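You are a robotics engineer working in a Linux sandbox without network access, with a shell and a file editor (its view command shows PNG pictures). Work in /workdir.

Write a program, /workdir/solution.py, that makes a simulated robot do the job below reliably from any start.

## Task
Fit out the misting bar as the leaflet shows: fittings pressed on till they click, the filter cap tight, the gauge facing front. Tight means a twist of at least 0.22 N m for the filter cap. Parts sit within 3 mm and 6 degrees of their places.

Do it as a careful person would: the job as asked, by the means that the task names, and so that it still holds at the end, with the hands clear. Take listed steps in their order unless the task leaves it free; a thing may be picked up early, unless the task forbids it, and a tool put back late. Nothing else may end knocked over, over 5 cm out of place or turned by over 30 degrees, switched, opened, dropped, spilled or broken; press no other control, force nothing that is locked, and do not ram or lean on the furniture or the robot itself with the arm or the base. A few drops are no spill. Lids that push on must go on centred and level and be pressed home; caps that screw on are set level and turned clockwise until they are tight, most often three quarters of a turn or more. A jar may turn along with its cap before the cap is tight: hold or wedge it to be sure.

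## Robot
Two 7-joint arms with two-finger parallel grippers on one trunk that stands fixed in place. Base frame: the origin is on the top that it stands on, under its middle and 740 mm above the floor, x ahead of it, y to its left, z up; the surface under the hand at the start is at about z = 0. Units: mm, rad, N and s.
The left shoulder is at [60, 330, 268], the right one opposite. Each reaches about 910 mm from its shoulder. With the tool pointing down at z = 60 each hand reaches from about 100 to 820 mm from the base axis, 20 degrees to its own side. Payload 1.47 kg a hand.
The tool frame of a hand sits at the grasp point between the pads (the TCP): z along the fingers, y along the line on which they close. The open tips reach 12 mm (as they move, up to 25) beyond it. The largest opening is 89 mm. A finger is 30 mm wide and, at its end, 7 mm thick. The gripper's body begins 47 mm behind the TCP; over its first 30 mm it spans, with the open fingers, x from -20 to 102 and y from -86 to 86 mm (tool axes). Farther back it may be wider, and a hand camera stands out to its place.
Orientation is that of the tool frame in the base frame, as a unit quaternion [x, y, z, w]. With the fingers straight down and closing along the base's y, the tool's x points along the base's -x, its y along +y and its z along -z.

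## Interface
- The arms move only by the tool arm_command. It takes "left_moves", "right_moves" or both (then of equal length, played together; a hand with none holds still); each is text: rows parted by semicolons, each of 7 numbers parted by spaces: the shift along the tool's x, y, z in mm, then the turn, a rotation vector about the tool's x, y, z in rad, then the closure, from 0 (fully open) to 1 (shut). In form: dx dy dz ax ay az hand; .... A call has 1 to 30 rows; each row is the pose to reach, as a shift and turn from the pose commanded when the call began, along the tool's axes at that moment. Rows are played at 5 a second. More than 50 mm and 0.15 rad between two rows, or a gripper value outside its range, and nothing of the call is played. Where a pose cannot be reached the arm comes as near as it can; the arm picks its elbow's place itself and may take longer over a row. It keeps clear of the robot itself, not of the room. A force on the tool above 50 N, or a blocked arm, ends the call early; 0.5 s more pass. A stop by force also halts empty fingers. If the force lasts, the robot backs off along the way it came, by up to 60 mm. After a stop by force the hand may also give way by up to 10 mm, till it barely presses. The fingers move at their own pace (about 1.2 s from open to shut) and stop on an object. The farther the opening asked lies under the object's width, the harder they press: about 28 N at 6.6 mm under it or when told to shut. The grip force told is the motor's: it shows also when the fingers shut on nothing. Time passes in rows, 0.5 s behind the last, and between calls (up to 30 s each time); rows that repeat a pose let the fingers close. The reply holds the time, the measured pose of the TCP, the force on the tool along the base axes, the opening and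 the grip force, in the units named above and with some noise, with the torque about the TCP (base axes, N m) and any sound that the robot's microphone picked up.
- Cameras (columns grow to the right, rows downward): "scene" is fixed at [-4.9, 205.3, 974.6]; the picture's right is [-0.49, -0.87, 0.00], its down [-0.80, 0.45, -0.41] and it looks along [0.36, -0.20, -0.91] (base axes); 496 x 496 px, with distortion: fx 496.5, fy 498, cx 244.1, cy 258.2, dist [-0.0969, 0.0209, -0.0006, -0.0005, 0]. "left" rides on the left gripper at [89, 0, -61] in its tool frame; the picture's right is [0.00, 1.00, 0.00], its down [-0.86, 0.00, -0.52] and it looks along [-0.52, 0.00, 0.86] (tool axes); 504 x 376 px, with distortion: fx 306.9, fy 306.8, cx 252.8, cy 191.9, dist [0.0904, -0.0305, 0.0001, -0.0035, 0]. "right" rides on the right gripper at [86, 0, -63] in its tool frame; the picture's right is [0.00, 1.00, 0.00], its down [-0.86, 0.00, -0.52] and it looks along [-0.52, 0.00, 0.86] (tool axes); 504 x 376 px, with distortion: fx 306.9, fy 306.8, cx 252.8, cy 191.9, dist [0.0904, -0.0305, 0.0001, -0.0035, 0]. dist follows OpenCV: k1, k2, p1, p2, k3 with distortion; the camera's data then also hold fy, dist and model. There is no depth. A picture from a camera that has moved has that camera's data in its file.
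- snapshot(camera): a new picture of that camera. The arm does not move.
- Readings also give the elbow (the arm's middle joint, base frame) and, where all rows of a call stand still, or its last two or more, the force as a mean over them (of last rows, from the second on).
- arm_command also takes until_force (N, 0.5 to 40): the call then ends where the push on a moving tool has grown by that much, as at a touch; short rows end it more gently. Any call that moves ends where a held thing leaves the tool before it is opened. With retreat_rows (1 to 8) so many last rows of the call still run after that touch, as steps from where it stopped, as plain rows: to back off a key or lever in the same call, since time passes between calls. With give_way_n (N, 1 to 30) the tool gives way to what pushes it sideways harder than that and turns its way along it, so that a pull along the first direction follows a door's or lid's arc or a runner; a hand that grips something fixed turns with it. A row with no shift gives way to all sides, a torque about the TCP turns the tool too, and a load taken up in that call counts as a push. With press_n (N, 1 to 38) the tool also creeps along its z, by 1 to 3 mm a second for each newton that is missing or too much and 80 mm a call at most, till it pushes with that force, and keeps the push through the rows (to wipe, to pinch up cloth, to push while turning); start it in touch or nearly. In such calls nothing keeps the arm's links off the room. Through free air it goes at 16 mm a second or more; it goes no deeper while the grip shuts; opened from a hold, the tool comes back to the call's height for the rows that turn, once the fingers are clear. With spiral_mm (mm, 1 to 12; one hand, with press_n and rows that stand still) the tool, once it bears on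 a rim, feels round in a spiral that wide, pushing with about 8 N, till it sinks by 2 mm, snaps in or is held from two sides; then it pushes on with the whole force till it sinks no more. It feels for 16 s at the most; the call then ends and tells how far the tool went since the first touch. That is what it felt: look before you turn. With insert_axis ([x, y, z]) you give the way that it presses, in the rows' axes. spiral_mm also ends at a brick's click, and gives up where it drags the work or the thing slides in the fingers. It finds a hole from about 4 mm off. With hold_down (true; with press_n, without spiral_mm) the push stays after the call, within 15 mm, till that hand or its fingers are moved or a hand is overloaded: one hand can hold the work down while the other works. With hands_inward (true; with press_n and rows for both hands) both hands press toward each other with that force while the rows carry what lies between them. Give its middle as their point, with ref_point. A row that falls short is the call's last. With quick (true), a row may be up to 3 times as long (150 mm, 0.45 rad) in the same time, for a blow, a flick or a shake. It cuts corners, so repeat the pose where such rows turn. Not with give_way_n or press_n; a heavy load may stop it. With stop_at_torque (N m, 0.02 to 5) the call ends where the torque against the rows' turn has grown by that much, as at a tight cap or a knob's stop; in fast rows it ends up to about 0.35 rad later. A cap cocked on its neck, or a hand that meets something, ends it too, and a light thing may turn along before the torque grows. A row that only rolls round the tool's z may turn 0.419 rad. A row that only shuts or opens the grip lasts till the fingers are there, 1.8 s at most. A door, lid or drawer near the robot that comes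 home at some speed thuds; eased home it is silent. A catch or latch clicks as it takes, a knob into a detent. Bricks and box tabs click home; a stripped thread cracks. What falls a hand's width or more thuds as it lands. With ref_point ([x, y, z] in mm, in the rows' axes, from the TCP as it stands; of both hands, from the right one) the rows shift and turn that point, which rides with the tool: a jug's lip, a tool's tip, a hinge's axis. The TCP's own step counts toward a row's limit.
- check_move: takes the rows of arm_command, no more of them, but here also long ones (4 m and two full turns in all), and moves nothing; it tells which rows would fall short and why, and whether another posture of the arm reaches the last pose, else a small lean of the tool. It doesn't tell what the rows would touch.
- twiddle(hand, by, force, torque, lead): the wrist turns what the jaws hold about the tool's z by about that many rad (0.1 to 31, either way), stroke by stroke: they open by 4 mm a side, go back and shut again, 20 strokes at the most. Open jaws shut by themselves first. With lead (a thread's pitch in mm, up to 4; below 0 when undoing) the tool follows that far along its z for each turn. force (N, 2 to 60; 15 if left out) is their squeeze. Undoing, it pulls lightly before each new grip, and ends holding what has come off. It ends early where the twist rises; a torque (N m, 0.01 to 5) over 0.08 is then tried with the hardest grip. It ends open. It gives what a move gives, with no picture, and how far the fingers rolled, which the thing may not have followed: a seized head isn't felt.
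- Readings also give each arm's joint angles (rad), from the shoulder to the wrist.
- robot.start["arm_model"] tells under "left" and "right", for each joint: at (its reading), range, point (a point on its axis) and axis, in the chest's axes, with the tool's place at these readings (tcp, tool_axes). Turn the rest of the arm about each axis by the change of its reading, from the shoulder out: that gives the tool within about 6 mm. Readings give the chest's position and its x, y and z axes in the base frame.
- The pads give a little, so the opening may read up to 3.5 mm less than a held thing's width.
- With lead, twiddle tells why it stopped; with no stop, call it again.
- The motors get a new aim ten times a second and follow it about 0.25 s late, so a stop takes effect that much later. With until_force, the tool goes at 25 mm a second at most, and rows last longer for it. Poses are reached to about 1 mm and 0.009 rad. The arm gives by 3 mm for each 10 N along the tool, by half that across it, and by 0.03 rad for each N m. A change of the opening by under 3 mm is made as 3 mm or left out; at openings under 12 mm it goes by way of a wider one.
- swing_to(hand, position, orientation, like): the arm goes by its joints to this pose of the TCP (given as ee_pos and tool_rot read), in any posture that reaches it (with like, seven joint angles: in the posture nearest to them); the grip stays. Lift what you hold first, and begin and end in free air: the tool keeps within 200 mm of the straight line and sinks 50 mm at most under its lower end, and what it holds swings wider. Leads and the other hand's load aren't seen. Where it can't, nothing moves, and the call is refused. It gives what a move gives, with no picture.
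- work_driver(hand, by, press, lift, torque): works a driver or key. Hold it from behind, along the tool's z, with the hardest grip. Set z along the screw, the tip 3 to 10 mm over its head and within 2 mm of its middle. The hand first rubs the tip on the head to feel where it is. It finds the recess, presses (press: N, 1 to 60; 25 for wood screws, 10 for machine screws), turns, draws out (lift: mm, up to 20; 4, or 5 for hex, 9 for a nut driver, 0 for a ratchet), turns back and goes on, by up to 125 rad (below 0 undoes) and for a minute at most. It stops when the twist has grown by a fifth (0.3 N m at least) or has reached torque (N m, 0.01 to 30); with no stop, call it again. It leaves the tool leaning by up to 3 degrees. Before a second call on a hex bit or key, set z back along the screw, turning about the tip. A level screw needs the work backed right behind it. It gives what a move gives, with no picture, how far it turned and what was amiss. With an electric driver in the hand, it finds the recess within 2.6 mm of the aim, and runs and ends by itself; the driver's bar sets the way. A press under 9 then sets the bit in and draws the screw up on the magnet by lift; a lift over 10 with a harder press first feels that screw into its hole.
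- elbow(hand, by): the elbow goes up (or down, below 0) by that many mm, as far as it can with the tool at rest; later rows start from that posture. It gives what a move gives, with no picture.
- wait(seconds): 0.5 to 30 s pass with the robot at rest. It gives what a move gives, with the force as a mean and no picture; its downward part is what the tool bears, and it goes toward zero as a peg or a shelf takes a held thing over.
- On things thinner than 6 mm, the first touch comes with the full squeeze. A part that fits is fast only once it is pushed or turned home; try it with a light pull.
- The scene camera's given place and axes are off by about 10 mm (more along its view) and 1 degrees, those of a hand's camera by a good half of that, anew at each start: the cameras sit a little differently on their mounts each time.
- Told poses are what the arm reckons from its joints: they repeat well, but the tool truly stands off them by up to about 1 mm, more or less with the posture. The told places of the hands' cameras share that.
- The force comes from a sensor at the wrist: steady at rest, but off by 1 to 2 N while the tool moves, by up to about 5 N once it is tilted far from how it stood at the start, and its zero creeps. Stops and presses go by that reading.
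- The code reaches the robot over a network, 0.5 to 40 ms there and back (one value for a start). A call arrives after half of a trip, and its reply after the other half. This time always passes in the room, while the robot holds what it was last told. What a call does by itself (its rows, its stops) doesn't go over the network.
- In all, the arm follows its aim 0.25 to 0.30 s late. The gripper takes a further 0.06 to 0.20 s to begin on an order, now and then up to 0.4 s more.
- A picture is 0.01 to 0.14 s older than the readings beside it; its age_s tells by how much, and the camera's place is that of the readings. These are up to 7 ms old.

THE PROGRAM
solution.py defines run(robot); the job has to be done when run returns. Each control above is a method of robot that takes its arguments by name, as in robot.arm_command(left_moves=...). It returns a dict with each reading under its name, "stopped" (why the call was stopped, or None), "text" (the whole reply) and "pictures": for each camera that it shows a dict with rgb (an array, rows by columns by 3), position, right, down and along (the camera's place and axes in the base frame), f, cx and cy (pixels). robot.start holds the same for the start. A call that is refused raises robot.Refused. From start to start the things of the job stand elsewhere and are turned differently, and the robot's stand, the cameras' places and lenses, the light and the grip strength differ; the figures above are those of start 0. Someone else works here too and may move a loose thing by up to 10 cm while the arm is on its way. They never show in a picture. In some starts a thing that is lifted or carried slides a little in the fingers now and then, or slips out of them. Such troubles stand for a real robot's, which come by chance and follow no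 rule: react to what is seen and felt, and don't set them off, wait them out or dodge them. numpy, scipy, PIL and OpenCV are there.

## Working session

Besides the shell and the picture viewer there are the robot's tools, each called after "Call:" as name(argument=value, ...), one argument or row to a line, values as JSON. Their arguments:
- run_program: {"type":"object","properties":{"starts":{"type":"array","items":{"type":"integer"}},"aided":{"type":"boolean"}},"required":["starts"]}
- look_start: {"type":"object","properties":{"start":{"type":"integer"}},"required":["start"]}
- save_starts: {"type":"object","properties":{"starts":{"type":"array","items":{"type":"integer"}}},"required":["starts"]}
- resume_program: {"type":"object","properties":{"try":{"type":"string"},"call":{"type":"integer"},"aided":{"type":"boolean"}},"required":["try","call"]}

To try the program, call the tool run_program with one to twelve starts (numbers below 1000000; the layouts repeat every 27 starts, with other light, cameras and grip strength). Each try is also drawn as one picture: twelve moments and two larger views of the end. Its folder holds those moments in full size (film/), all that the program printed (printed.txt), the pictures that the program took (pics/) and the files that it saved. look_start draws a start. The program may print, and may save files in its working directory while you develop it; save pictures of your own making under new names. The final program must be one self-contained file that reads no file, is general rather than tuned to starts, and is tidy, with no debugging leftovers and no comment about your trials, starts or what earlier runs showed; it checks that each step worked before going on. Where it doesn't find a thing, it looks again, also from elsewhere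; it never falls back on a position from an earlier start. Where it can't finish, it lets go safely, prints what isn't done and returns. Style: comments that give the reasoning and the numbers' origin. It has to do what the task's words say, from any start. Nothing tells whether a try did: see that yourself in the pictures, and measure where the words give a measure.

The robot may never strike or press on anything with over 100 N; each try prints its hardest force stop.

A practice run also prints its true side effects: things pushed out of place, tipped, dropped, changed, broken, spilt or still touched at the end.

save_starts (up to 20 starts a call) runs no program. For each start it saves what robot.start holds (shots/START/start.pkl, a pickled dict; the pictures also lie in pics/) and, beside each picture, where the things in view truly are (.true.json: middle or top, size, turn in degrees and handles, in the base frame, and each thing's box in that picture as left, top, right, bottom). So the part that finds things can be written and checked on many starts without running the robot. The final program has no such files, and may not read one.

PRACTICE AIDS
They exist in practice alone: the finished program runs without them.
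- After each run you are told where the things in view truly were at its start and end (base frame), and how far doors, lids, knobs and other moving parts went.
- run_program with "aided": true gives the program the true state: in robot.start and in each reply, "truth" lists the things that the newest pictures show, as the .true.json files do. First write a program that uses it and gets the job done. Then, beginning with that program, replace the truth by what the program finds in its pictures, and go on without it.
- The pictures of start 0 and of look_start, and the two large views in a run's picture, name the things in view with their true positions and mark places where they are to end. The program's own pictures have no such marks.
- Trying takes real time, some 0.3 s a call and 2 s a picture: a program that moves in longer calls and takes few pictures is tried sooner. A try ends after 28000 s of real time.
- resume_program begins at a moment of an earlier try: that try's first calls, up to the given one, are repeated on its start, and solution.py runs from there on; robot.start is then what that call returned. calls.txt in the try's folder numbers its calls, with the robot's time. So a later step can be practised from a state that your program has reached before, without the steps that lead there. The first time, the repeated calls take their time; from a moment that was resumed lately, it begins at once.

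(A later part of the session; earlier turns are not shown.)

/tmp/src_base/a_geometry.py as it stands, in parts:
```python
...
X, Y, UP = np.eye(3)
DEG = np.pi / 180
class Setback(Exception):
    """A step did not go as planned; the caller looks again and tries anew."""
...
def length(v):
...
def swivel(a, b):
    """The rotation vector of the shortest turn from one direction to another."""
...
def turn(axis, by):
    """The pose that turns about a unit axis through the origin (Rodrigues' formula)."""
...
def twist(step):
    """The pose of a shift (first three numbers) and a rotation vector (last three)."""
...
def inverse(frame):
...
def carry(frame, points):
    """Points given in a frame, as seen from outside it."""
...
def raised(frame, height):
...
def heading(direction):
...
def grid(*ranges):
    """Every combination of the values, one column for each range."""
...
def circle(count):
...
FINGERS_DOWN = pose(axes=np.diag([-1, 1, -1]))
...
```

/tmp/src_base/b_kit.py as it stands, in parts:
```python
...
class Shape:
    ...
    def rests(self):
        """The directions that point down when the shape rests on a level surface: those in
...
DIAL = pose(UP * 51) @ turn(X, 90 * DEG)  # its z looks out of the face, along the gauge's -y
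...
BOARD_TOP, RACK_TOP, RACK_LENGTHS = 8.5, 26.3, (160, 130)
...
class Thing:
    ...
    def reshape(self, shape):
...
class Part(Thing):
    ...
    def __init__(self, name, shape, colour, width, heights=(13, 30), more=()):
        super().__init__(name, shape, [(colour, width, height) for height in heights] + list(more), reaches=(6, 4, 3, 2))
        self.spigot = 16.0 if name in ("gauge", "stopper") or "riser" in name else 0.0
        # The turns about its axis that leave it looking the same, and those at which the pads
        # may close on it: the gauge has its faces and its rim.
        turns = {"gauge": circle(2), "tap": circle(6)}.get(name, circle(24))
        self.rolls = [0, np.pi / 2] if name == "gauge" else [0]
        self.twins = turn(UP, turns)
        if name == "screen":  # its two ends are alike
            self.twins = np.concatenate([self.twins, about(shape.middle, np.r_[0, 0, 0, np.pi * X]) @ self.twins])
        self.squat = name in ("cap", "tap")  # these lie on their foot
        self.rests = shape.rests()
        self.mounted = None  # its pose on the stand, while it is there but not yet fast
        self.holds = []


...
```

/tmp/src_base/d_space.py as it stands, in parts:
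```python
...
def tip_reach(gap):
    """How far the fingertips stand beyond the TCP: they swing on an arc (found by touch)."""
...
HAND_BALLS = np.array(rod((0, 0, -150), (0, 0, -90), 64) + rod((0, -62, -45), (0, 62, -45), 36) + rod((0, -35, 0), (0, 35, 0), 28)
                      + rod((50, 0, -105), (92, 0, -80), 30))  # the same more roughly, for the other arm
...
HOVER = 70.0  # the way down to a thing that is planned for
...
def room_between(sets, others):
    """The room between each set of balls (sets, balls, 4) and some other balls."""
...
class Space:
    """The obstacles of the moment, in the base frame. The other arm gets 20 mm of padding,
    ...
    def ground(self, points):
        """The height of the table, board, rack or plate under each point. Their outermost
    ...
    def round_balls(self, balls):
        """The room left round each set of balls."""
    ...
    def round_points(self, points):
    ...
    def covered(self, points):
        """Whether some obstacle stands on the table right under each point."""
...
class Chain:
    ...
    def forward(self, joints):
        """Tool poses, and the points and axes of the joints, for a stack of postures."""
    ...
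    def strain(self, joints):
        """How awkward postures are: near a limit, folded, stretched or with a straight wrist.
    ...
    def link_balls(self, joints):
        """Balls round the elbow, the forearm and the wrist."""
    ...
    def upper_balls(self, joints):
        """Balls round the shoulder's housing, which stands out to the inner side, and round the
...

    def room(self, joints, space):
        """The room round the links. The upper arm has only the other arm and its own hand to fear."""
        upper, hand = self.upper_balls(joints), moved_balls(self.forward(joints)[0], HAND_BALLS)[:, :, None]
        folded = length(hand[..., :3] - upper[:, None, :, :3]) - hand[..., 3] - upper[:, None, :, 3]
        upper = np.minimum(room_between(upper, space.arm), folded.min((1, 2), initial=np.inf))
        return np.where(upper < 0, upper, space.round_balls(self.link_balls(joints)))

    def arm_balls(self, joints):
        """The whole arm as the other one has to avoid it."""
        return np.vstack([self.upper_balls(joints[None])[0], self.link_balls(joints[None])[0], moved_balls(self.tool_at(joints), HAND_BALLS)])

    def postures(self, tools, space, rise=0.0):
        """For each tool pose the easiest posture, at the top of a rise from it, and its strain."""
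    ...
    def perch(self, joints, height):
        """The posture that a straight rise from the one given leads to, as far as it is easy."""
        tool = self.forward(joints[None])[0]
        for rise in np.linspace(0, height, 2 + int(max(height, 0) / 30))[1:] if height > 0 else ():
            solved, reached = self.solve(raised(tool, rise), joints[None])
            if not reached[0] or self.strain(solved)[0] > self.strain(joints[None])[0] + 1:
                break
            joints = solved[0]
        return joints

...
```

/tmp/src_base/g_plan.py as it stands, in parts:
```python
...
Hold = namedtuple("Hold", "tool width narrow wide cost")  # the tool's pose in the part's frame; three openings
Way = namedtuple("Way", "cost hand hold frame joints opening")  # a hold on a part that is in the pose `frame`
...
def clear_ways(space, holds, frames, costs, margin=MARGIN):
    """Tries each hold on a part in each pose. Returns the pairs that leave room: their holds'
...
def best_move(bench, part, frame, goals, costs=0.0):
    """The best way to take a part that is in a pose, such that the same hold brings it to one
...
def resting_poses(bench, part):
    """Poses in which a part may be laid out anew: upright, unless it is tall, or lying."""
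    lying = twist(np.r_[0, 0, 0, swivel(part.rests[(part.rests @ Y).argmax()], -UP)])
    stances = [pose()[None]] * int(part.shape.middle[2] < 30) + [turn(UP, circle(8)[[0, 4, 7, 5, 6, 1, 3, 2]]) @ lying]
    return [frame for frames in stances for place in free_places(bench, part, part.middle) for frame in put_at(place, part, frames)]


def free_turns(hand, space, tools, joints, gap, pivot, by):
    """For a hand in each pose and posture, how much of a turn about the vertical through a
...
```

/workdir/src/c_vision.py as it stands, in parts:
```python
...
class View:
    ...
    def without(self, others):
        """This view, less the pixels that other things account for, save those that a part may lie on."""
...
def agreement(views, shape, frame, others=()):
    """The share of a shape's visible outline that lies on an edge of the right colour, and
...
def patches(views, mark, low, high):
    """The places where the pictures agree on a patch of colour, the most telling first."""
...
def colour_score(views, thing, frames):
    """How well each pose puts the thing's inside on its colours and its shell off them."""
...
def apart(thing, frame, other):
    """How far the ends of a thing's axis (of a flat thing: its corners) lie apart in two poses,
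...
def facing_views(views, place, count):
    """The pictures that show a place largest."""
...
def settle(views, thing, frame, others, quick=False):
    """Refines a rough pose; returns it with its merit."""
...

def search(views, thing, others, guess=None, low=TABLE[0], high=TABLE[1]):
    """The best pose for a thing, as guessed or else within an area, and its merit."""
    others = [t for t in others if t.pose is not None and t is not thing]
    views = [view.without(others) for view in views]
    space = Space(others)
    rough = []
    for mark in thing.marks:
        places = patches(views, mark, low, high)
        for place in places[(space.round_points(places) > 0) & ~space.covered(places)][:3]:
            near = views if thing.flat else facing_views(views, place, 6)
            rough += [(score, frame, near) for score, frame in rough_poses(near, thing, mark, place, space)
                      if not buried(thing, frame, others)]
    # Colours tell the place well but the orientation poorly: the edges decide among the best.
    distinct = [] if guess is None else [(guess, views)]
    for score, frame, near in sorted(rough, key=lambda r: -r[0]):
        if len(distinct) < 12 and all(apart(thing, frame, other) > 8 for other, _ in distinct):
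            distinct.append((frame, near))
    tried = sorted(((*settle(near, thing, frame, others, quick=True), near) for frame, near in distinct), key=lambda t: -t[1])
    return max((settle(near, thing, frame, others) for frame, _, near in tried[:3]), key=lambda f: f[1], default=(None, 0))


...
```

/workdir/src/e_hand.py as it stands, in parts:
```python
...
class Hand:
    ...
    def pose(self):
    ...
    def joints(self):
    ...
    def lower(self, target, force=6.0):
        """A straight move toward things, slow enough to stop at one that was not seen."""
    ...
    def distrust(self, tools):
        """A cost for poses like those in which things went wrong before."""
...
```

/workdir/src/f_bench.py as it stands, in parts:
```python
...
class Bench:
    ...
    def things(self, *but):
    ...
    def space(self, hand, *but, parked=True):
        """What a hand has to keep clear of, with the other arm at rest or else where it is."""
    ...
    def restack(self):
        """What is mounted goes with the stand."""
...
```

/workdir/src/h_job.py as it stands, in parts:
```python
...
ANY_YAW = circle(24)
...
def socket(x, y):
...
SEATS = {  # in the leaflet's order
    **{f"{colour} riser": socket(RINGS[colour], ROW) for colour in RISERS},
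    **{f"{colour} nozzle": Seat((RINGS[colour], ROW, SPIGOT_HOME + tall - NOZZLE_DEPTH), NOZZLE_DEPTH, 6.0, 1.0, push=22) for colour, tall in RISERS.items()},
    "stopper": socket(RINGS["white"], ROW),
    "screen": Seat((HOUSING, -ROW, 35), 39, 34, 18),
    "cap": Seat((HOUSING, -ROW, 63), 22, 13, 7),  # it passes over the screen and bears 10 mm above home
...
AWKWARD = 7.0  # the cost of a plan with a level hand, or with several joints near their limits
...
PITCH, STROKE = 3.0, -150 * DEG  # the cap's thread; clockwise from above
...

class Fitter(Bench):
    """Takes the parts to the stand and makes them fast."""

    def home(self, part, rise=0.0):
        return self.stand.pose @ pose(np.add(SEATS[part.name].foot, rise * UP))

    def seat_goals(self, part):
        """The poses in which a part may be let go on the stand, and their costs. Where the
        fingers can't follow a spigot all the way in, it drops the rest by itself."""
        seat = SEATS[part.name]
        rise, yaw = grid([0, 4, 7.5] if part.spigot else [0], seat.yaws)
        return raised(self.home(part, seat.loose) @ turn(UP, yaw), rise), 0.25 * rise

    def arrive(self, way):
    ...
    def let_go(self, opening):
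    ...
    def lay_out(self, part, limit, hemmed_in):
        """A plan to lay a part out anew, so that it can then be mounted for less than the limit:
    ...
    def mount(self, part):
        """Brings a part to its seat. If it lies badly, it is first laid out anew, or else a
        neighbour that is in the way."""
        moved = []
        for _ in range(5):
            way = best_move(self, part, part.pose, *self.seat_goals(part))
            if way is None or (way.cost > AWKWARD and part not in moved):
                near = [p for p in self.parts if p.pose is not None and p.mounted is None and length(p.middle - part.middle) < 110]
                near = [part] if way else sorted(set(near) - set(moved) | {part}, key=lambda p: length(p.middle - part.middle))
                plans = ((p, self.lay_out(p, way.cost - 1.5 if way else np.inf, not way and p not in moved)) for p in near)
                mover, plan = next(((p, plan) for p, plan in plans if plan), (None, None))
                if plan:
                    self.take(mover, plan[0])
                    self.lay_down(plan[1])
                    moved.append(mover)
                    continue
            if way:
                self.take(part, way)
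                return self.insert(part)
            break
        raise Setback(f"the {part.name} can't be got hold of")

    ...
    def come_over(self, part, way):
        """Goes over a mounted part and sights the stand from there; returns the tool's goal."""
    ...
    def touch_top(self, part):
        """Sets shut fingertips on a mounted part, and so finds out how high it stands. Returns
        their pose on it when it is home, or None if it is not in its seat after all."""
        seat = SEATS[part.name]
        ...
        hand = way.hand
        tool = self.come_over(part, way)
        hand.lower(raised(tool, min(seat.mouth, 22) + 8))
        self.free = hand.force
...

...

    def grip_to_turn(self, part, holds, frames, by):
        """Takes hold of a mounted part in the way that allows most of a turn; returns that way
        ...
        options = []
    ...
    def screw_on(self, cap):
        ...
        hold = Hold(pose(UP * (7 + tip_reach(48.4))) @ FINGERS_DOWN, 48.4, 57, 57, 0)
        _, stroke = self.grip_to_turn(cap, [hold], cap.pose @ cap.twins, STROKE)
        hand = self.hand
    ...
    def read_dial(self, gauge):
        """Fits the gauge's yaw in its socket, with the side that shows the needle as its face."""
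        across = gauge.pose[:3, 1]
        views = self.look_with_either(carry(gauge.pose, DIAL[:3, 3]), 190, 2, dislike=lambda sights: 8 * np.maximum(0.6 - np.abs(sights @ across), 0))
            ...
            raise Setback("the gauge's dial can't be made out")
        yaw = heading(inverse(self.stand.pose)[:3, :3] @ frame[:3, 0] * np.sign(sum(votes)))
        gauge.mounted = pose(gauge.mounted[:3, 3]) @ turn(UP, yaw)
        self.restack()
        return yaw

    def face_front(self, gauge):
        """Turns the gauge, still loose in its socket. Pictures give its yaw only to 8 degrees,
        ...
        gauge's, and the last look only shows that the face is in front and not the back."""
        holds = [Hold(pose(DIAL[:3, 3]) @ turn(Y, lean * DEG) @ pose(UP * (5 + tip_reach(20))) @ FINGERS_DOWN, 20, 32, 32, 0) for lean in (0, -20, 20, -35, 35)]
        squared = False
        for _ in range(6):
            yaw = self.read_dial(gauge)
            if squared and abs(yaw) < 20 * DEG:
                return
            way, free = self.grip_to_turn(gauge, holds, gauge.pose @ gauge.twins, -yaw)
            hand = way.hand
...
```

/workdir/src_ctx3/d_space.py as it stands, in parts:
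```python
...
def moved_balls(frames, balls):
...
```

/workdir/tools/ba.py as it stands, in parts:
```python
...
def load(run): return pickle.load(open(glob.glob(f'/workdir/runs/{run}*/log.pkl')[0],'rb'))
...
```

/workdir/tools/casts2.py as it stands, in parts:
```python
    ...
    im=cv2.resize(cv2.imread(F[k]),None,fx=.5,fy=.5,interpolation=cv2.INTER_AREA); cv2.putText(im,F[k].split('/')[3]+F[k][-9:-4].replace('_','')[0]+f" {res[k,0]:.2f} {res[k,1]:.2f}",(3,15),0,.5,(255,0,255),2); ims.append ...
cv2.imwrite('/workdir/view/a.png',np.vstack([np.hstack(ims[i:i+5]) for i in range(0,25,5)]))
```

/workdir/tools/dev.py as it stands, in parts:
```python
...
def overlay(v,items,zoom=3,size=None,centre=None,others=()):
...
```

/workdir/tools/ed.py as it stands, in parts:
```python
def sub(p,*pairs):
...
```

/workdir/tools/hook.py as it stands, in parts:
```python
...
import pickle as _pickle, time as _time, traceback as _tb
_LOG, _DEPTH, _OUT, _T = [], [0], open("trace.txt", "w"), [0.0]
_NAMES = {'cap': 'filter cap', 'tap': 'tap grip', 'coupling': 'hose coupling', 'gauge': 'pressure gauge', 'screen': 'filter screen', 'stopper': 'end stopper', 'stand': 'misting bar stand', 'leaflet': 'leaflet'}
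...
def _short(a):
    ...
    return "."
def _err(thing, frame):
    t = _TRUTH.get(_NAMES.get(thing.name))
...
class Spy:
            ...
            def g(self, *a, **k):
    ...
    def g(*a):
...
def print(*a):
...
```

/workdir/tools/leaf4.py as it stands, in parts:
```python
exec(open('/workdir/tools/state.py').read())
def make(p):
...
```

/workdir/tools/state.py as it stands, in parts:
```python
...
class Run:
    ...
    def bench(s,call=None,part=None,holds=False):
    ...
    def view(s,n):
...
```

```bash
cd /workdir && python3 - <<'E'
exec(open('tools/ed.py').read())
sub('d_space.py',
(('''    def room(self, joints, space):''','''    def arm_balls'''),
'''    def unfolded(self, joints):
        """The room between the hand and its own upper arm."""
        upper, hand = self.upper_balls(joints)[:, None], moved_balls(self.forward(joints)[0], HAND_BALLS)[:, :, None]
        return (length(hand[..., :3] - upper[..., :3]) - hand[..., 3] - upper[..., 3]).min((1, 2), initial=np.inf)

    def room(self, joints, space):
        """The room round the links. The upper arm has only the other arm and its own hand to fear."""
        upper = np.minimum(room_between(self.upper_balls(joints), space.arm), self.unfolded(joints))
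        return np.where(upper < 0, upper, space.round_balls(self.link_balls(joints)))

'''),
('''            if not reached[0] or self.strain(solved)[0] > self.strain(joints[None])[0] + 1:
''','''            if not reached[0] or self.unfolded(solved)[0] < 0 or self.strain(solved)[0] > self.strain(joints[None])[0] + 1:
'''))
E
grep -n "def arm_balls" -B14 -A3 src/d_space.py | tail -22; cat > /tmp/g.py <<'E'
exec(open('/workdir/tools/state.py').read())
R=Run('040_start265'); ns=[k+1 for k,i in enumerate(R.snaps) if 820<=i<888]; ims=[]
for grp in [ns[i:i+3] for i in range(0,len(ns),3)]:
    vs=[R.view(n) for n in grp]; b=R.b; g=R.P['gauge']; true=R.states['gauge']['poses']['gauge']; g.pose=None; others=b.things(g); vw=[v.without(others) for v in vs]
    near=facing_views(vw,carry(true,g.shape.middle),6)
    if not near: continue
    f,s=settle(near,g,true,others); pl=carry(true,g.shape.middle)
    P=[patches(vw,m,pl[:2]-230,pl[:2]+230) for m in g.marks]; sp=Space(others)
    P=[p[(sp.round_points(p)>0)&~sp.covered(p)] for p in P]
    f2,s2=search(vs,g,others,None,pl[:2]-230,pl[:2]+230)
    print(grp,vs[0].hand.side,len(near),'true merit %.2f agree %.2f col %.2f'%(s,agreement(near,g.shape,f,others)[0],colour_score(near,g,f)),'patch dist',[length((p-pl)[:4,:2]).round().tolist() for p in P],'search %.2f'%s2, None if f2 is None else round(apart(g,f2,true)))
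    if len(ims)<8: ims+=[overlay(v,[(g.shape,f)],zoom=3,size=240,centre=pl)[...,::-1] for v in near]
cv2.imwrite('/workdir/view/a.png',np.hstack(ims[:6]))
E
python3 /tmp/g.py
```

```text
217-        knee = housing + 0.3 * (places[:, 2] - self.shoulder)
218-        centres = np.concatenate([np.linspace(housing, knee, 3, endpoint=False), np.linspace(knee, places[:, 2], 6)])
219-        return np.insert(np.swapaxes(centres, 0, 1), 3, 58, axis=2)
220-
221-    def unfolded(self, joints):
222-        """The room between the hand and its own upper arm."""
223-        upper, hand = self.upper_balls(joints)[:, None], moved_balls(self.forward(joints)[0], HAND_BALLS)[:, :, None]
224-        return (length(hand[..., :3] - upper[..., :3]) - hand[..., 3] - upper[..., 3]).min((1, 2), initial=np.inf)
225-
226-    def room(self, joints, space):
227-        """The room round the links. The upper arm has only the other arm and its own hand to fear."""
228-        upper = np.minimum(room_between(self.upper_balls(joints), space.arm), self.unfolded(joints))
229-        return np.where(upper < 0, upper, space.round_balls(self.link_balls(joints)))
230-
231:    def arm_balls(self, joints):
232-        """The whole arm as the other one has to avoid it."""
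233-        return np.vstack([self.upper_balls(joints[None])[0], self.link_balls(joints[None])[0], moved_balls(self.tool_at(joints), HAND_BALLS)])
234-
[150, 151, 152] right 3 true merit 0.41 agree 0.56 col 0.26 patch dist [[104.0], [124.0, 201.0, 93.0, 147.0], [256.0, 8.0, 156.0, 103.0]] search 0.41 2
[156, 157, 158] right 3 true merit 0.35 agree 0.45 col 0.26 patch dist [[104.0, 275.0], [122.0, 90.0, 88.0, 99.0], [4.0, 282.0, 150.0, 200.0]] search 0.35 1
[162, 163, 164] right 1 true merit 0.37 agree 0.31 col 0.42 patch dist [[248.0, 276.0], [6.0, 166.0, 186.0], [22.0, 221.0, 203.0, 321.0]] search 0.21 58
[165, 166, 167] right 3 true merit 0.42 agree 0.54 col 0.30 patch dist [[104.0], [124.0, 103.0, 93.0, 9.0], [248.0, 260.0, 8.0, 89.0]] search 0.42 2
[168, 169, 170] right 1 true merit 0.33 agree 0.30 col 0.37 patch dist [[24.0], [6.0, 135.0, 99.0], [197.0, 3.0, 95.0, 93.0]] search 0.30 13
[171, 172, 173] right 3 true merit 0.42 agree 0.52 col 0.32 patch dist [[286.0, 272.0, 104.0], [8.0, 96.0], [3.0, 272.0, 134.0, 147.0]] search 0.42 1
[174, 175, 176] right 3 true merit 0.33 agree 0.41 col 0.25 patch dist [[104.0, 290.0], [8.0, 122.0, 88.0, 105.0], [8.0, 151.0, 201.0, 199.0]] search 0.22 15
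```

```bash
cd /workdir && grep -n "RACK_LENGTHS =\|def board_shape" -A9 src/b_kit.py | cut -c1-170; python3 - <<'E'
exec(open('/workdir/tools/state.py').read())
for d in sorted(glob.glob('/workdir/data/states/0[34][234 0]*'))[::3]:
    R=Run(d); b=R.bench(part='green riser'); out=[]
    for n in ('gauge','green riser','yellow riser','red riser','stopper'):
        p=R.P[n]
        if p.pose is not None and p.pose[2,2]>.96 and Space(b.things(p)).ground(p.pose[:3,3])==RACK_TOP:
            bd=min(b.boards,key=lambda x:length(x.middle-p.middle)); out.append(f"{n[:3]} L{bd.shape.slabs[1][2][1]*2:.0f} {carry(inverse(bd.pose),p.pose[:3,3]).round()} y{heading((inverse(bd.pose)@p.pose)[:3,0])/DEG:.0f}"[:34 if n=='gauge' else 26])
    print(d[-7:],*out)
E
```

```text
192:BOARD_TOP, RACK_TOP, RACK_LENGTHS = 8.5, 26.3, (160, 130)
193-
194-
195:def board_shape(rack_length):
196-    """A board with the rack along its +x side."""
197-    parts = [slab("wood", (-120, -100, 0), (120, 100, BOARD_TOP)), slab("rack", (66, -rack_length / 2, BOARD_TOP), (94, rack_length / 2, RACK_TOP))]
198-    return Shape([p[0] for p in parts], parts[0][1] + parts[1][1], [p[2] for p in parts])
199-
200-
201-def leaflet_shape():
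202-    """A tent of card: the origin in the middle of its front edge, leaning back toward +x."""
203-    gable = np.array([(0., 0, 0), (193, 0, 0), (172, 0, 265)])
204-    _, balls, behind_sheet = slab("none", (0, -210, -170), (316, 210, 0), turn(Y, -57 * DEG))
_start1 gre L160 [81. 60. 10.] y32 yel L160 [81. -0. 11.] y85
start20 gau L130 [ 80. -45.  10.] y92 gre L160 [80. 60. 10.] y10 yel L160 [80.  0. 11.] y17
_start5 gre L160 [81. 60. 10.] y16 yel L160 [80.  0. 10.] y-1
start10 gre L160 [80. 58. 11.] y-9 yel L160 [80. -2. 11.] y50
start15 gau L130 [ 80. -45.  10.] y90 gre L160 [80. 59. 10.] y13 yel L160 [80. -1. 10.] y-7
start19 gre L160 [80. 60. 10.] y55 yel L160 [80.  0. 11.] y1
start26 gau L130 [ 80. -43.  10.] y90 gre L160 [80. 60. 10.] y16 yel L160 [80. -0. 11.] y19
start23 gre L160 [80. 60. 10.] y12 yel L160 [80. -0. 11.] y97
start41 gre L160 [80. 58. 11.] y37 yel L160 [80. -2. 10.] y-1
start53 gre L160 [80. 60. 11.] y11 yel L160 [80.  0. 11.] y13
tart265 gau L130 [ 80. -45.  10.] y90 gre L160 [81. 59. 10.] y-2 yel L160 [80. -0. 11.] y10
tart298 gre L160 [80. 60. 10.] y51 yel L160 [80. -0. 11.] y79
```

```bash
cd /workdir && cat > /tmp/g2.py <<'E'
exec(open('/workdir/tools/state.py').read())
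R=Run('040_start265'); ns=[k+1 for k,i in enumerate(R.snaps) if 820<=i<888]
for grp in [ns[i:i+3] for i in range(0,len(ns),3)][int(sys.argv[1])::2]:
    vs=[R.view(n) for n in grp]; b=R.b; g=R.P['gauge']; true=R.states['gauge']['poses']['gauge']; g.pose=None; others=b.things(g); pl=carry(true,g.shape.middle)
    if not facing_views(vs,pl,6): continue
    t=time.time(); res=[search(vs,g,others,None,pl[:2]-230,pl[:2]+230) for _ in range(6)]
    print(grp,[f"{s:.2f}/{apart(g,f,true):.0f}" if f is not None else '-' for f,s in res],round((time.time()-t)/6,1))
E
tools/par.sh /tmp/g2.py; python3 - <<'E'
exec(open('tools/ed.py').read())
sub('b_kit.py',
('''BOARD_TOP, RACK_TOP, RACK_LENGTHS = 8.5, 26.3, (160, 130)
''','''BOARD_TOP, RACK_TOP, RACK_LENGTHS = 8.5, 26.3, (160, 130)
RACK_HOLES = [(80, y, RACK_TOP) for y in (-60, 0, 60, -45, 45)]  # of the long rack and of the short one
'''))
sub('c_vision.py',
('''def search(views''','''def in_racks(views, part, others):
    """The two likeliest poses of a part that stands in a rack, where little of it shows from above."""
    holes = [board.pose @ raised(pose(hole), -part.spigot) for board in others if board.name == "board" for hole in RACK_HOLES]
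    frames = (np.array(holes)[:, None] @ turn(UP, circle(12)[:6])).reshape(-1, 4, 4)
    return list(frames[np.argsort(-colour_score(views, part, frames))[:2]])


def search(views'''),
('''    distinct = [] if guess is None else [(guess, views)]
''','''    distinct = [] if guess is None else [(guess, views)]
    for frame in in_racks(views, thing, others) if thing.spigot else ():
        if near := facing_views(views, carry(frame, thing.shape.middle), 6):
            distinct.append((frame, near))
'''))
E
echo; tools/par.sh /tmp/g2.py
```

```text
[150, 151, 152] ['0.41/2', '0.41/2', '0.35/17', '0.41/2', '0.41/2', '0.41/2'] 1.7
[156, 157, 158] ['0.35/1', '0.14/95', '0.17/107', '0.13/101', '0.22/110', '0.35/1'] 2.3
[162, 163, 164] ['0.01/45', '0.14/154', '0.21/70', '0.24/42', '0.32/61', '0.12/24'] 1.5
[168, 169, 170] ['0.29/6', '0.30/13', '0.31/13', '0.29/13', '0.30/13', '0.30/14'] 1.1
[174, 175, 176] ['0.25/16', '0.33/2', '0.22/15', '0.22/15', '0.26/107', '0.23/14'] 2.0
[165, 166, 167] ['0.42/2', '0.42/2', '0.42/2', '0.42/2', '0.34/18', '0.26/107'] 1.5
[171, 172, 173] ['0.42/1', '0.42/1', '0.42/1', '0.42/1', '0.42/1', '0.42/1'] 2.2

[150, 151, 152] ['0.41/2', '0.41/2', '0.41/2', '0.41/2', '0.41/2', '0.41/2'] 1.8
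[156, 157, 158] ['0.35/1', '0.35/1', '0.35/1', '0.35/1', '0.35/1', '0.35/1'] 2.1
[162, 163, 164] ['0.25/62', '0.32/61', '0.29/59', '0.22/32', '0.32/61', '0.12/24'] 1.4
[168, 169, 170] ['0.29/6', '0.30/13', '0.31/13', '0.29/13', '0.30/13', '0.30/14'] 1.2
[174, 175, 176] ['0.22/15', '0.33/2', '0.22/15', '0.22/14', '0.26/107', '0.23/14'] 2.1
[165, 166, 167] ['0.33/18', '0.42/2', '0.34/17', '0.42/2', '0.33/18', '0.33/18'] 1.7
[171, 172, 173] ['0.42/1', '0.42/1', '0.42/1', '0.42/1', '0.42/1', '0.42/1'] 2.2
```

```bash
cd /workdir && python3 - <<'E'
exec(open('tools/ed.py').read())
sub('c_vision.py',
('''    """The two likeliest poses of a part that stands in a rack, where little of it shows from above."""
''','''    """A part's poses in the two likeliest holes of the racks, where little of it shows from above."""
'''),
('''    frames = (np.array(holes)[:, None] @ turn(UP, circle(12)[:6])).reshape(-1, 4, 4)
    return list(frames[np.argsort(-colour_score(views, part, frames))[:2]])
''','''    likeliest = np.argsort(-colour_score(views, part, np.array(holes)))[:2]
    return [holes[k] @ turn(UP, roll) for k in likeliest for roll in part.rolls]
'''),
('''        if len(distinct) < 12 and all''','''        if len(distinct) < 14 and all'''))
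E
tools/par.sh /tmp/g2.py
cat > tools/turnable.py <<'E'
exec(open('/workdir/tools/state.py').read())
seen=set(); L=[]
for d in sorted(glob.glob('/workdir/data/states/*'))[::-1]:
    n=int(d.split('start')[1])%27
    if n not in seen and 'gauge' in pickle.load(open(d+'/states.pkl','rb')): seen.add(n); L.append((n,d))
def options(b,part,holds,frames,by):
    best=0
    for hand in b.hands:
        space = b.space(hand, part)
        which, where, tools, opening, cost = clear_ways(space, holds, frames, 0.0)
        joints, strain = hand.chain.postures(tools, space, HOVER)
        narrow = np.array([hold.narrow for hold in holds])[which]
        free = free_turns(hand, space, tools, joints, narrow, part.middle, by)
        best=max(best,np.max(free[np.isfinite(cost+strain)],initial=0))
    return best
top=lambda w,d: pose(UP * (d + tip_reach(w))) @ FINGERS_DOWN
A=[Hold(pose(DIAL[:3, 3]) @ turn(Y, lean * DEG) @ top(20,5), 20, 32, 32, 0) for lean in (0, -20, 20, -35, 35)]
B=[Hold(pose(DIAL[:3, 3]) @ turn(Y, lean * DEG) @ top(20,5), 20, 32, 32, 0) for lean in (-50,50,-65,65)]
C=[Hold(pose(DIAL[:3, 3]) @ turn(UP,np.pi/2) @ turn(Y, lean * DEG) @ top(42,-6), 42, 52, 52, 0) for lean in (0, -20, 20, -35, 35,-50,50)]
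for n,d in sorted(L)[int(sys.argv[1])::2]:
    R=Run(d); b=R.bench(part='gauge'); g=R.P['gauge']; rows=[]
    for holds in (A,A+B,A+C):
        s=''
        for yaw in np.arange(-165,181,15)*DEG:
            g.pose=b.home(g,2)@turn(UP,yaw); by=-yaw if abs(yaw)>.01 else 5*DEG
            f=options(b,g,holds,g.pose@g.twins,by); s+='.' if f>min(abs(by)-.01,20*DEG) else 'x'
        rows.append(s)
        if 'x' not in s: break
    print(n,*rows,flush=True)
E
time tools/par.sh tools/turnable.py
```

```text
[150, 151, 152] ['0.41/2', '0.41/2', '0.41/2', '0.41/2', '0.41/2', '0.41/2'] 1.8
[156, 157, 158] ['0.35/1', '0.35/1', '0.35/1', '0.35/1', '0.35/1', '0.35/1'] 2.2
[162, 163, 164] ['0.25/62', '0.29/59', '0.21/70', '0.22/32', '0.32/61', '0.12/24'] 1.6
[168, 169, 170] ['0.24/19', '0.30/13', '0.31/13', '0.29/13', '0.30/13', '0.30/14'] 1.3
[174, 175, 176] ['0.33/2', '0.33/2', '0.33/2', '0.33/2', '0.33/2', '0.33/2'] 2.2
[165, 166, 167] ['0.42/2', '0.42/2', '0.42/2', '0.42/2', '0.42/2', '0.42/2'] 1.7
[171, 172, 173] ['0.42/1', '0.42/1', '0.42/1', '0.42/1', '0.42/1', '0.42/1'] 2.2
0 ........................
2 ........................
4 ........................
6 ........................
8 ........................
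10 ........................
12 ........................
14 ........................
16 ........................
18 ........................
20 ........................
22 ..xxxxxxxxx.....xxxxxxxx ...xxxxxxxx......xxxxxxx ..xxxx..xxx.....xxxx.xxx
24 ........................
26 ........................
1 ........................
3 ........................
5 ........................
7 ........................
9 ........................
11 ........................
13 ........................
15 ........................
17 ........................
19 ........................
21 ........................
23 ........................
25 ........................
real	1m8.955s
user	2m9.332s
sys	0m0.206s
```

```bash
cd /workdir && python3 - <<'E'
exec(open('tools/ed.py').read())
sub('b_kit.py',
('''        # The turns about its axis that leave it looking the same, and those at which the pads
        # may close on it: the gauge has its faces and its rim.
        turns = {"gauge": circle(2), "tap": circle(6)}.get(name, circle(24))
        self.rolls = [0, np.pi / 2] if name == "gauge" else [0]
        self.twins = turn(UP, turns)
''','''        # The turns about its axis that leave it the same, and those at which the pads may
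        # close on it: the gauge has its faces and its rim.
        self.twins = turn(UP, circle({"gauge": 1, "tap": 6}.get(name, 24)))
        self.rolls = circle(4 if name == "gauge" else 1)
'''))
sub('c_vision.py',('for roll in part.rolls]','for roll in part.rolls[:2]]'))
sub('g_plan.py',
('''    lying = twist(np.r_[0, 0, 0, swivel(part.rests[(part.rests @ Y).argmax()], -UP)])
''','''    under = -Y if part.name == "gauge" and part.pose[2, 1] > 0 else Y  # a dial can't be turned over in one go
    lying = twist(np.r_[0, 0, 0, swivel(part.rests[(part.rests @ under).argmax()], -UP)])
'''))
sub('h_job.py',
('''class Fitter(Bench):
    """Takes the parts to the stand and makes them fast."""
''','''# For turning the gauge: the pads on its two faces, 5 mm past the middle of the dial.
DIAL_HOLDS = [Hold(pose(DIAL[:3, 3]) @ turn(UP, flip) @ turn(Y, lean * DEG) @ pose(UP * (5 + tip_reach(20))) @ FINGERS_DOWN, 20, 32, 32, 0)
              for lean in (0, -20, 20, -35, 35) for flip in (0, np.pi)]


class Fitter(Bench):
    """Takes the parts to the stand and makes them fast."""

    def __init__(self, robot):
        super().__init__(robot)
        self.yaws = {name: seat.yaws for name, seat in SEATS.items()}
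'''),
('''        seat = SEATS[part.name]
        rise, yaw = grid([0, 4, 7.5] if part.spigot else [0], seat.yaws)
        return raised(self.home(part, seat.loose) @ turn(UP, yaw), rise), 0.25 * rise
''','''        rise, yaw = grid([0, 4, 7.5] if part.spigot else [0], self.yaws[part.name])
        return raised(self.home(part, SEATS[part.name].loose) @ turn(UP, yaw), rise), 0.25 * rise
'''),
('''        for _ in range(5):
            way = best_move(self, part, part.pose, *self.seat_goals(part))
''','''        for _ in range(5):
            if part.name == "gauge":
                self.choose_yaws(part)
            way = best_move(self, part, part.pose, *self.seat_goals(part))
'''),
(('''    def grip_to_turn(self''','''        tool = self.come_over(part, way)
        way.hand.lower(raised(tool, 25))'''),
'''    def ways_to_turn(self, part, holds, frames, by):
        """The ways to hold a part on the stand for a turn, each with how much of it it allows."""
        options = []
        for hand in self.hands:
            space = self.space(hand, part)
            which, where, tools, opening, cost = clear_ways(space, holds, frames, 0.0)
            joints, strain = hand.chain.postures(tools, space, HOVER)
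            cost += 0.3 * strain + 0.3 * (hand is not self.hand) + hand.distrust(tools)
            narrow = np.array([hold.narrow for hold in holds])[which]
            free = free_turns(hand, space, tools, joints, narrow, frames[0, :3, 3], by)
            options += [(Way(cost[k] + 3 * (abs(by) - free[k]), hand, holds[which[k]], frames[where[k]], joints[k], narrow[k]), free[k])
                        for k in np.flatnonzero(np.isfinite(cost) & (free > min(abs(by) - 0.01, 20 * DEG)))]
        return options

    def grip_to_turn(self, part, holds, by):
        """Takes hold of a mounted part in the way that allows most of a turn; returns that way
        and how far it allows."""
        options = self.ways_to_turn(part, holds, part.pose @ part.twins, by)
        if not options:
            raise Setback(f"no hand gets at the {part.name} to turn it")
        way, free = min(options, key=lambda option: option[0].cost)
'''),
('self.grip_to_turn(cap, [hold], cap.pose @ cap.twins, STROKE)','self.grip_to_turn(cap, [hold], STROKE)'),
('''        """Fits the gauge's yaw in its socket, with the side that shows the needle as its face."""
''','''        """The gauge's pose by a close look, with the side that shows the needle as its face."""
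'''),
(('''        yaw = heading(inverse(self.stand.pose)[:3, :3] @ frame[:3, 0] * np.sign(sum(votes)))''','''    def face_front'''),
'''        return frame @ turn(UP, np.pi * (sum(votes) < 0))

    def choose_yaws(self, gauge):
        """The gauge is turned to the front once it is in its socket. Close to a column that can
        be done only from some yaws, and then its face has to be known before it is taken."""
        def turnable(yaw):
            return self.ways_to_turn(gauge, DIAL_HOLDS, self.home(gauge, 2) @ turn(UP, [yaw]), -yaw)

        yaws = [yaw for sense in (1, -1) for yaw in takewhile(turnable, sense * ANY_YAW[1:13])]
        self.yaws["gauge"] = yaws or [0] if len(yaws) < 24 else ANY_YAW
        if len(yaws) < 24:
            gauge.pose = self.read_dial(gauge)

    def note_yaw(self, gauge, yaw):
        gauge.mounted = pose(gauge.mounted[:3, 3]) @ turn(UP, yaw)
        self.restack()

'''),
('''        holds = [Hold(pose(DIAL[:3, 3]) @ turn(Y, lean * DEG) @ pose(UP * (5 + tip_reach(20))) @ FINGERS_DOWN, 20, 32, 32, 0) for lean in (0, -20, 20, -35, 35)]
''',''),
('''            yaw = self.read_dial(gauge)
''','''            yaw = heading((inverse(self.stand.pose) @ self.read_dial(gauge))[:3, 0])
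            self.note_yaw(gauge, yaw)
'''),
('self.grip_to_turn(gauge, holds, gauge.pose @ gauge.twins, -yaw)','self.grip_to_turn(gauge, DIAL_HOLDS, -yaw)'),
('''            gauge.mounted = pose(gauge.mounted[:3, 3]) @ turn(UP, yaw)
            self.restack()
            self.let_go(way.opening)''','''            self.note_yaw(gauge, yaw)
            self.let_go(way.opening)'''),
('''        self.yaws["gauge"] = yaws or [0] if len(yaws) < 24 else ANY_YAW
        if len(yaws) < 24:
            gauge.pose = self.read_dial(gauge)
''','''        if len(yaws) < 24:
            self.yaws["gauge"], gauge.pose = yaws or [0], self.read_dial(gauge)
'''))
E
sed -n 1,22p src/a_geometry.py; grep -n "def circle" -A3 src/a_geometry.py; grep -n "twins" src/*.py | cut -c1-140
```

```text
import copy
from collections import namedtuple

import cv2
import numpy as np
from scipy import ndimage
from scipy.optimize import least_squares
from scipy.spatial import ConvexHull
from scipy.spatial.transform import Rotation

# --------------------------------------------------------------------------------------
# Geometry. A pose is a 4 x 4 matrix; every helper also takes stacks of them.
# --------------------------------------------------------------------------------------

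X, Y, UP = np.eye(3)
DEG = np.pi / 180


class Setback(Exception):
    """A step did not go as planned; the caller looks again and tries anew."""


126:def circle(count):
127-    return np.arange(count) * 2 * np.pi / count
128-
129-
src/b_kit.py:240:        self.twins = turn(UP, circle({"gauge": 1, "tap": 6}.get(name, 24)))
src/b_kit.py:243:            self.twins = np.concatenate([self.twins, about(shape.middle, np.r_[0, 0, 0, np.pi * X]) @ self.twins])
src/g_plan.py:121:    starts = frame @ part.twins
src/h_job.py:219:            way = best_move(self, part, part.pose, rest @ part.twins)
src/h_job.py:222:                plans.append((way.cost + then.cost, way, rest @ part.twins))
src/h_job.py:228:                way = best_move(self, part, part.pose, (frames[:, None] @ part.twins).reshape(-1, 4, 4))
src/h_job.py:229:                plans += [(way.cost, way, (frames[:, None] @ part.twins).reshape(-1, 4, 4))] if way else []
src/h_job.py:339:        options = self.ways_to_turn(part, holds, part.pose @ part.twins, by)
src/h_job.py:445:            yield hand.origin @ part.twins
```

```bash
cd /workdir && python3 - <<'E'
exec(open('tools/ed.py').read())
sub('a_geometry.py',('from collections import namedtuple\n','from collections import namedtuple\nfrom itertools import takewhile\n'))
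sub('h_job.py',
('''        if not options:
            raise Setback(f"no hand gets at the {part.name} to turn it")
''','''        if not options:
            if part.name == "gauge":  # it is still loose, and can be put in anew
                part.mounted = None
            raise Setback(f"no hand gets at the {part.name} to turn it")
'''))
E
cat > /tmp/g.py <<'E'
exec(open('/workdir/tools/state.py').read())
exec(open('/workdir/tools/hook.py').read().split("def _err")[0].replace('open("trace.txt", "w")','None'))
for run in (('040_start265','033_start22','040_start237','040_start278'),('040_start298','040_start247','034_start48','040_start44'))[int(sys.argv[1])]:
    R=Run(run); b=R.bench(part='gauge',holds=True); g=R.P['gauge']; b.read_dial=lambda g:g.pose; t=time.time()
    for flip in (0,np.pi):
        g.pose=g.pose@turn(UP,flip); b.choose_yaws(g); w=best_move(b,g,g.pose,*b.seat_goals(g)); pl=None
        if not w or w.cost>AWKWARD: pl=b.lay_out(g,w.cost-1.5 if w else np.inf,not w)
        print(run,len(g.holds),len(b.yaws['gauge']),np.round(np.array(b.yaws['gauge'])/DEG)[:5],_short(w)[:50],'RELAY '+_short(pl[0])[:40] if pl else '',round(time.time()-t))
E
tools/par.sh /tmp/g.py
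```

```text
040_start265 3510 4 [15. 30. 45. 60.] <l c4.7 phi30 lean30u w20 o33 h1.3 q[1.3 1.0 -0.5   15
040_start265 3510 4 [15. 30. 45. 60.] <l c3.4 phi37 lean37d w20 o33 h1.2 q[1.9 0.4 -1.0   26
033_start22 3510 4 [15. 30. 45. 60.] <l c3.8 phi30 lean30d w20 o33 h1.5 q[1.1 1.0 0.0 0  12
033_start22 3510 4 [15. 30. 45. 60.] <l c3.4 phi37 lean37d w20 o33 h1.1 q[1.9 0.4 -1.0   22
040_start237 3510 24 [ 0. 15. 30. 45. 60.] <r c11.4 phi90 lean13d w42 o48 h2.5 q[-0.2 0.1 0.0 RELAY <r c2.8 phi105 lean9u w42 o55 h2.0 q[-0. 20
040_start237 3510 24 [ 0. 15. 30. 45. 60.] None RELAY <r c2.8 phi105 lean9u w42 o55 h2.0 q[-0. 30
040_start278 3510 24 [ 0. 15. 30. 45. 60.] <r c1.2 phi15 lean15u w20 o33 h0.9 q[0.2 -0.3 0.0   10
040_start278 3510 24 [ 0. 15. 30. 45. 60.] <r c1.2 phi15 lean15u w20 o33 h0.9 q[0.2 -0.3 0.0   19
040_start298 3510 24 [ 0. 15. 30. 45. 60.] <r c4.8 phi60 lean30d w42 o48 h2.6 q[0.1 0.3 0.0 2  8
040_start298 3510 24 [ 0. 15. 30. 45. 60.] <r c4.8 phi60 lean30d w42 o48 h2.6 q[0.1 0.3 0.0 2  16
040_start247 3510 24 [ 0. 15. 30. 45. 60.] None RELAY <r c3.6 phi105 lean16u w42 o48 h2.5 q[-0 16
040_start247 3510 24 [ 0. 15. 30. 45. 60.] None RELAY <r c3.3 phi105 lean16u w42 o48 h2.5 q[-0 26
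034_start48 3510 24 [ 0. 15. 30. 45. 60.] <r c11.3 phi90 lean13d w42 o48 h2.5 q[-0.2 0.1 0.0 RELAY <r c2.9 phi105 lean8u w11 o48 h1.9 q[-0. 22
034_start48 3510 24 [ 0. 15. 30. 45. 60.] <r c11.2 phi90 lean13d w42 o48 h2.5 q[-0.2 0.1 0.0 RELAY <r c2.9 phi105 lean8u w11 o48 h1.9 q[-0. 31
040_start44 3510 24 [ 0. 15. 30. 45. 60.] <l c1.1 phi15 lean15u w20 o33 h0.9 q[1.1 0.8 0.0 1  10
040_start44 3510 24 [ 0. 15. 30. 45. 60.] <l c1.1 phi15 lean15u w20 o33 h0.9 q[1.1 0.8 0.0 1  20
```

```bash
cd /workdir && tools/build.sh dev && wc -l solution.py && cat tools/build.sh && ls runs | tail -12 && df -h . | tail -1
```

```text
2589 solution.py
2589 solution.py
#!/bin/bash
cd /workdir
if [ "$1" = final ]; then cat src/[a-z]_*.py > solution.py; else shift; cat src/[a-z]_*.py "$@" tools/hook.py > solution.py; fi
python3 -m py_compile solution.py && wc -l solution.py
034_start46
034_start48
034_start53
040_start237
040_start238
040_start247
040_start265
040_start278
040_start291
040_start298
040_start44
040_start47
/dev/vda        252G  6.7G   75G   9% /
```

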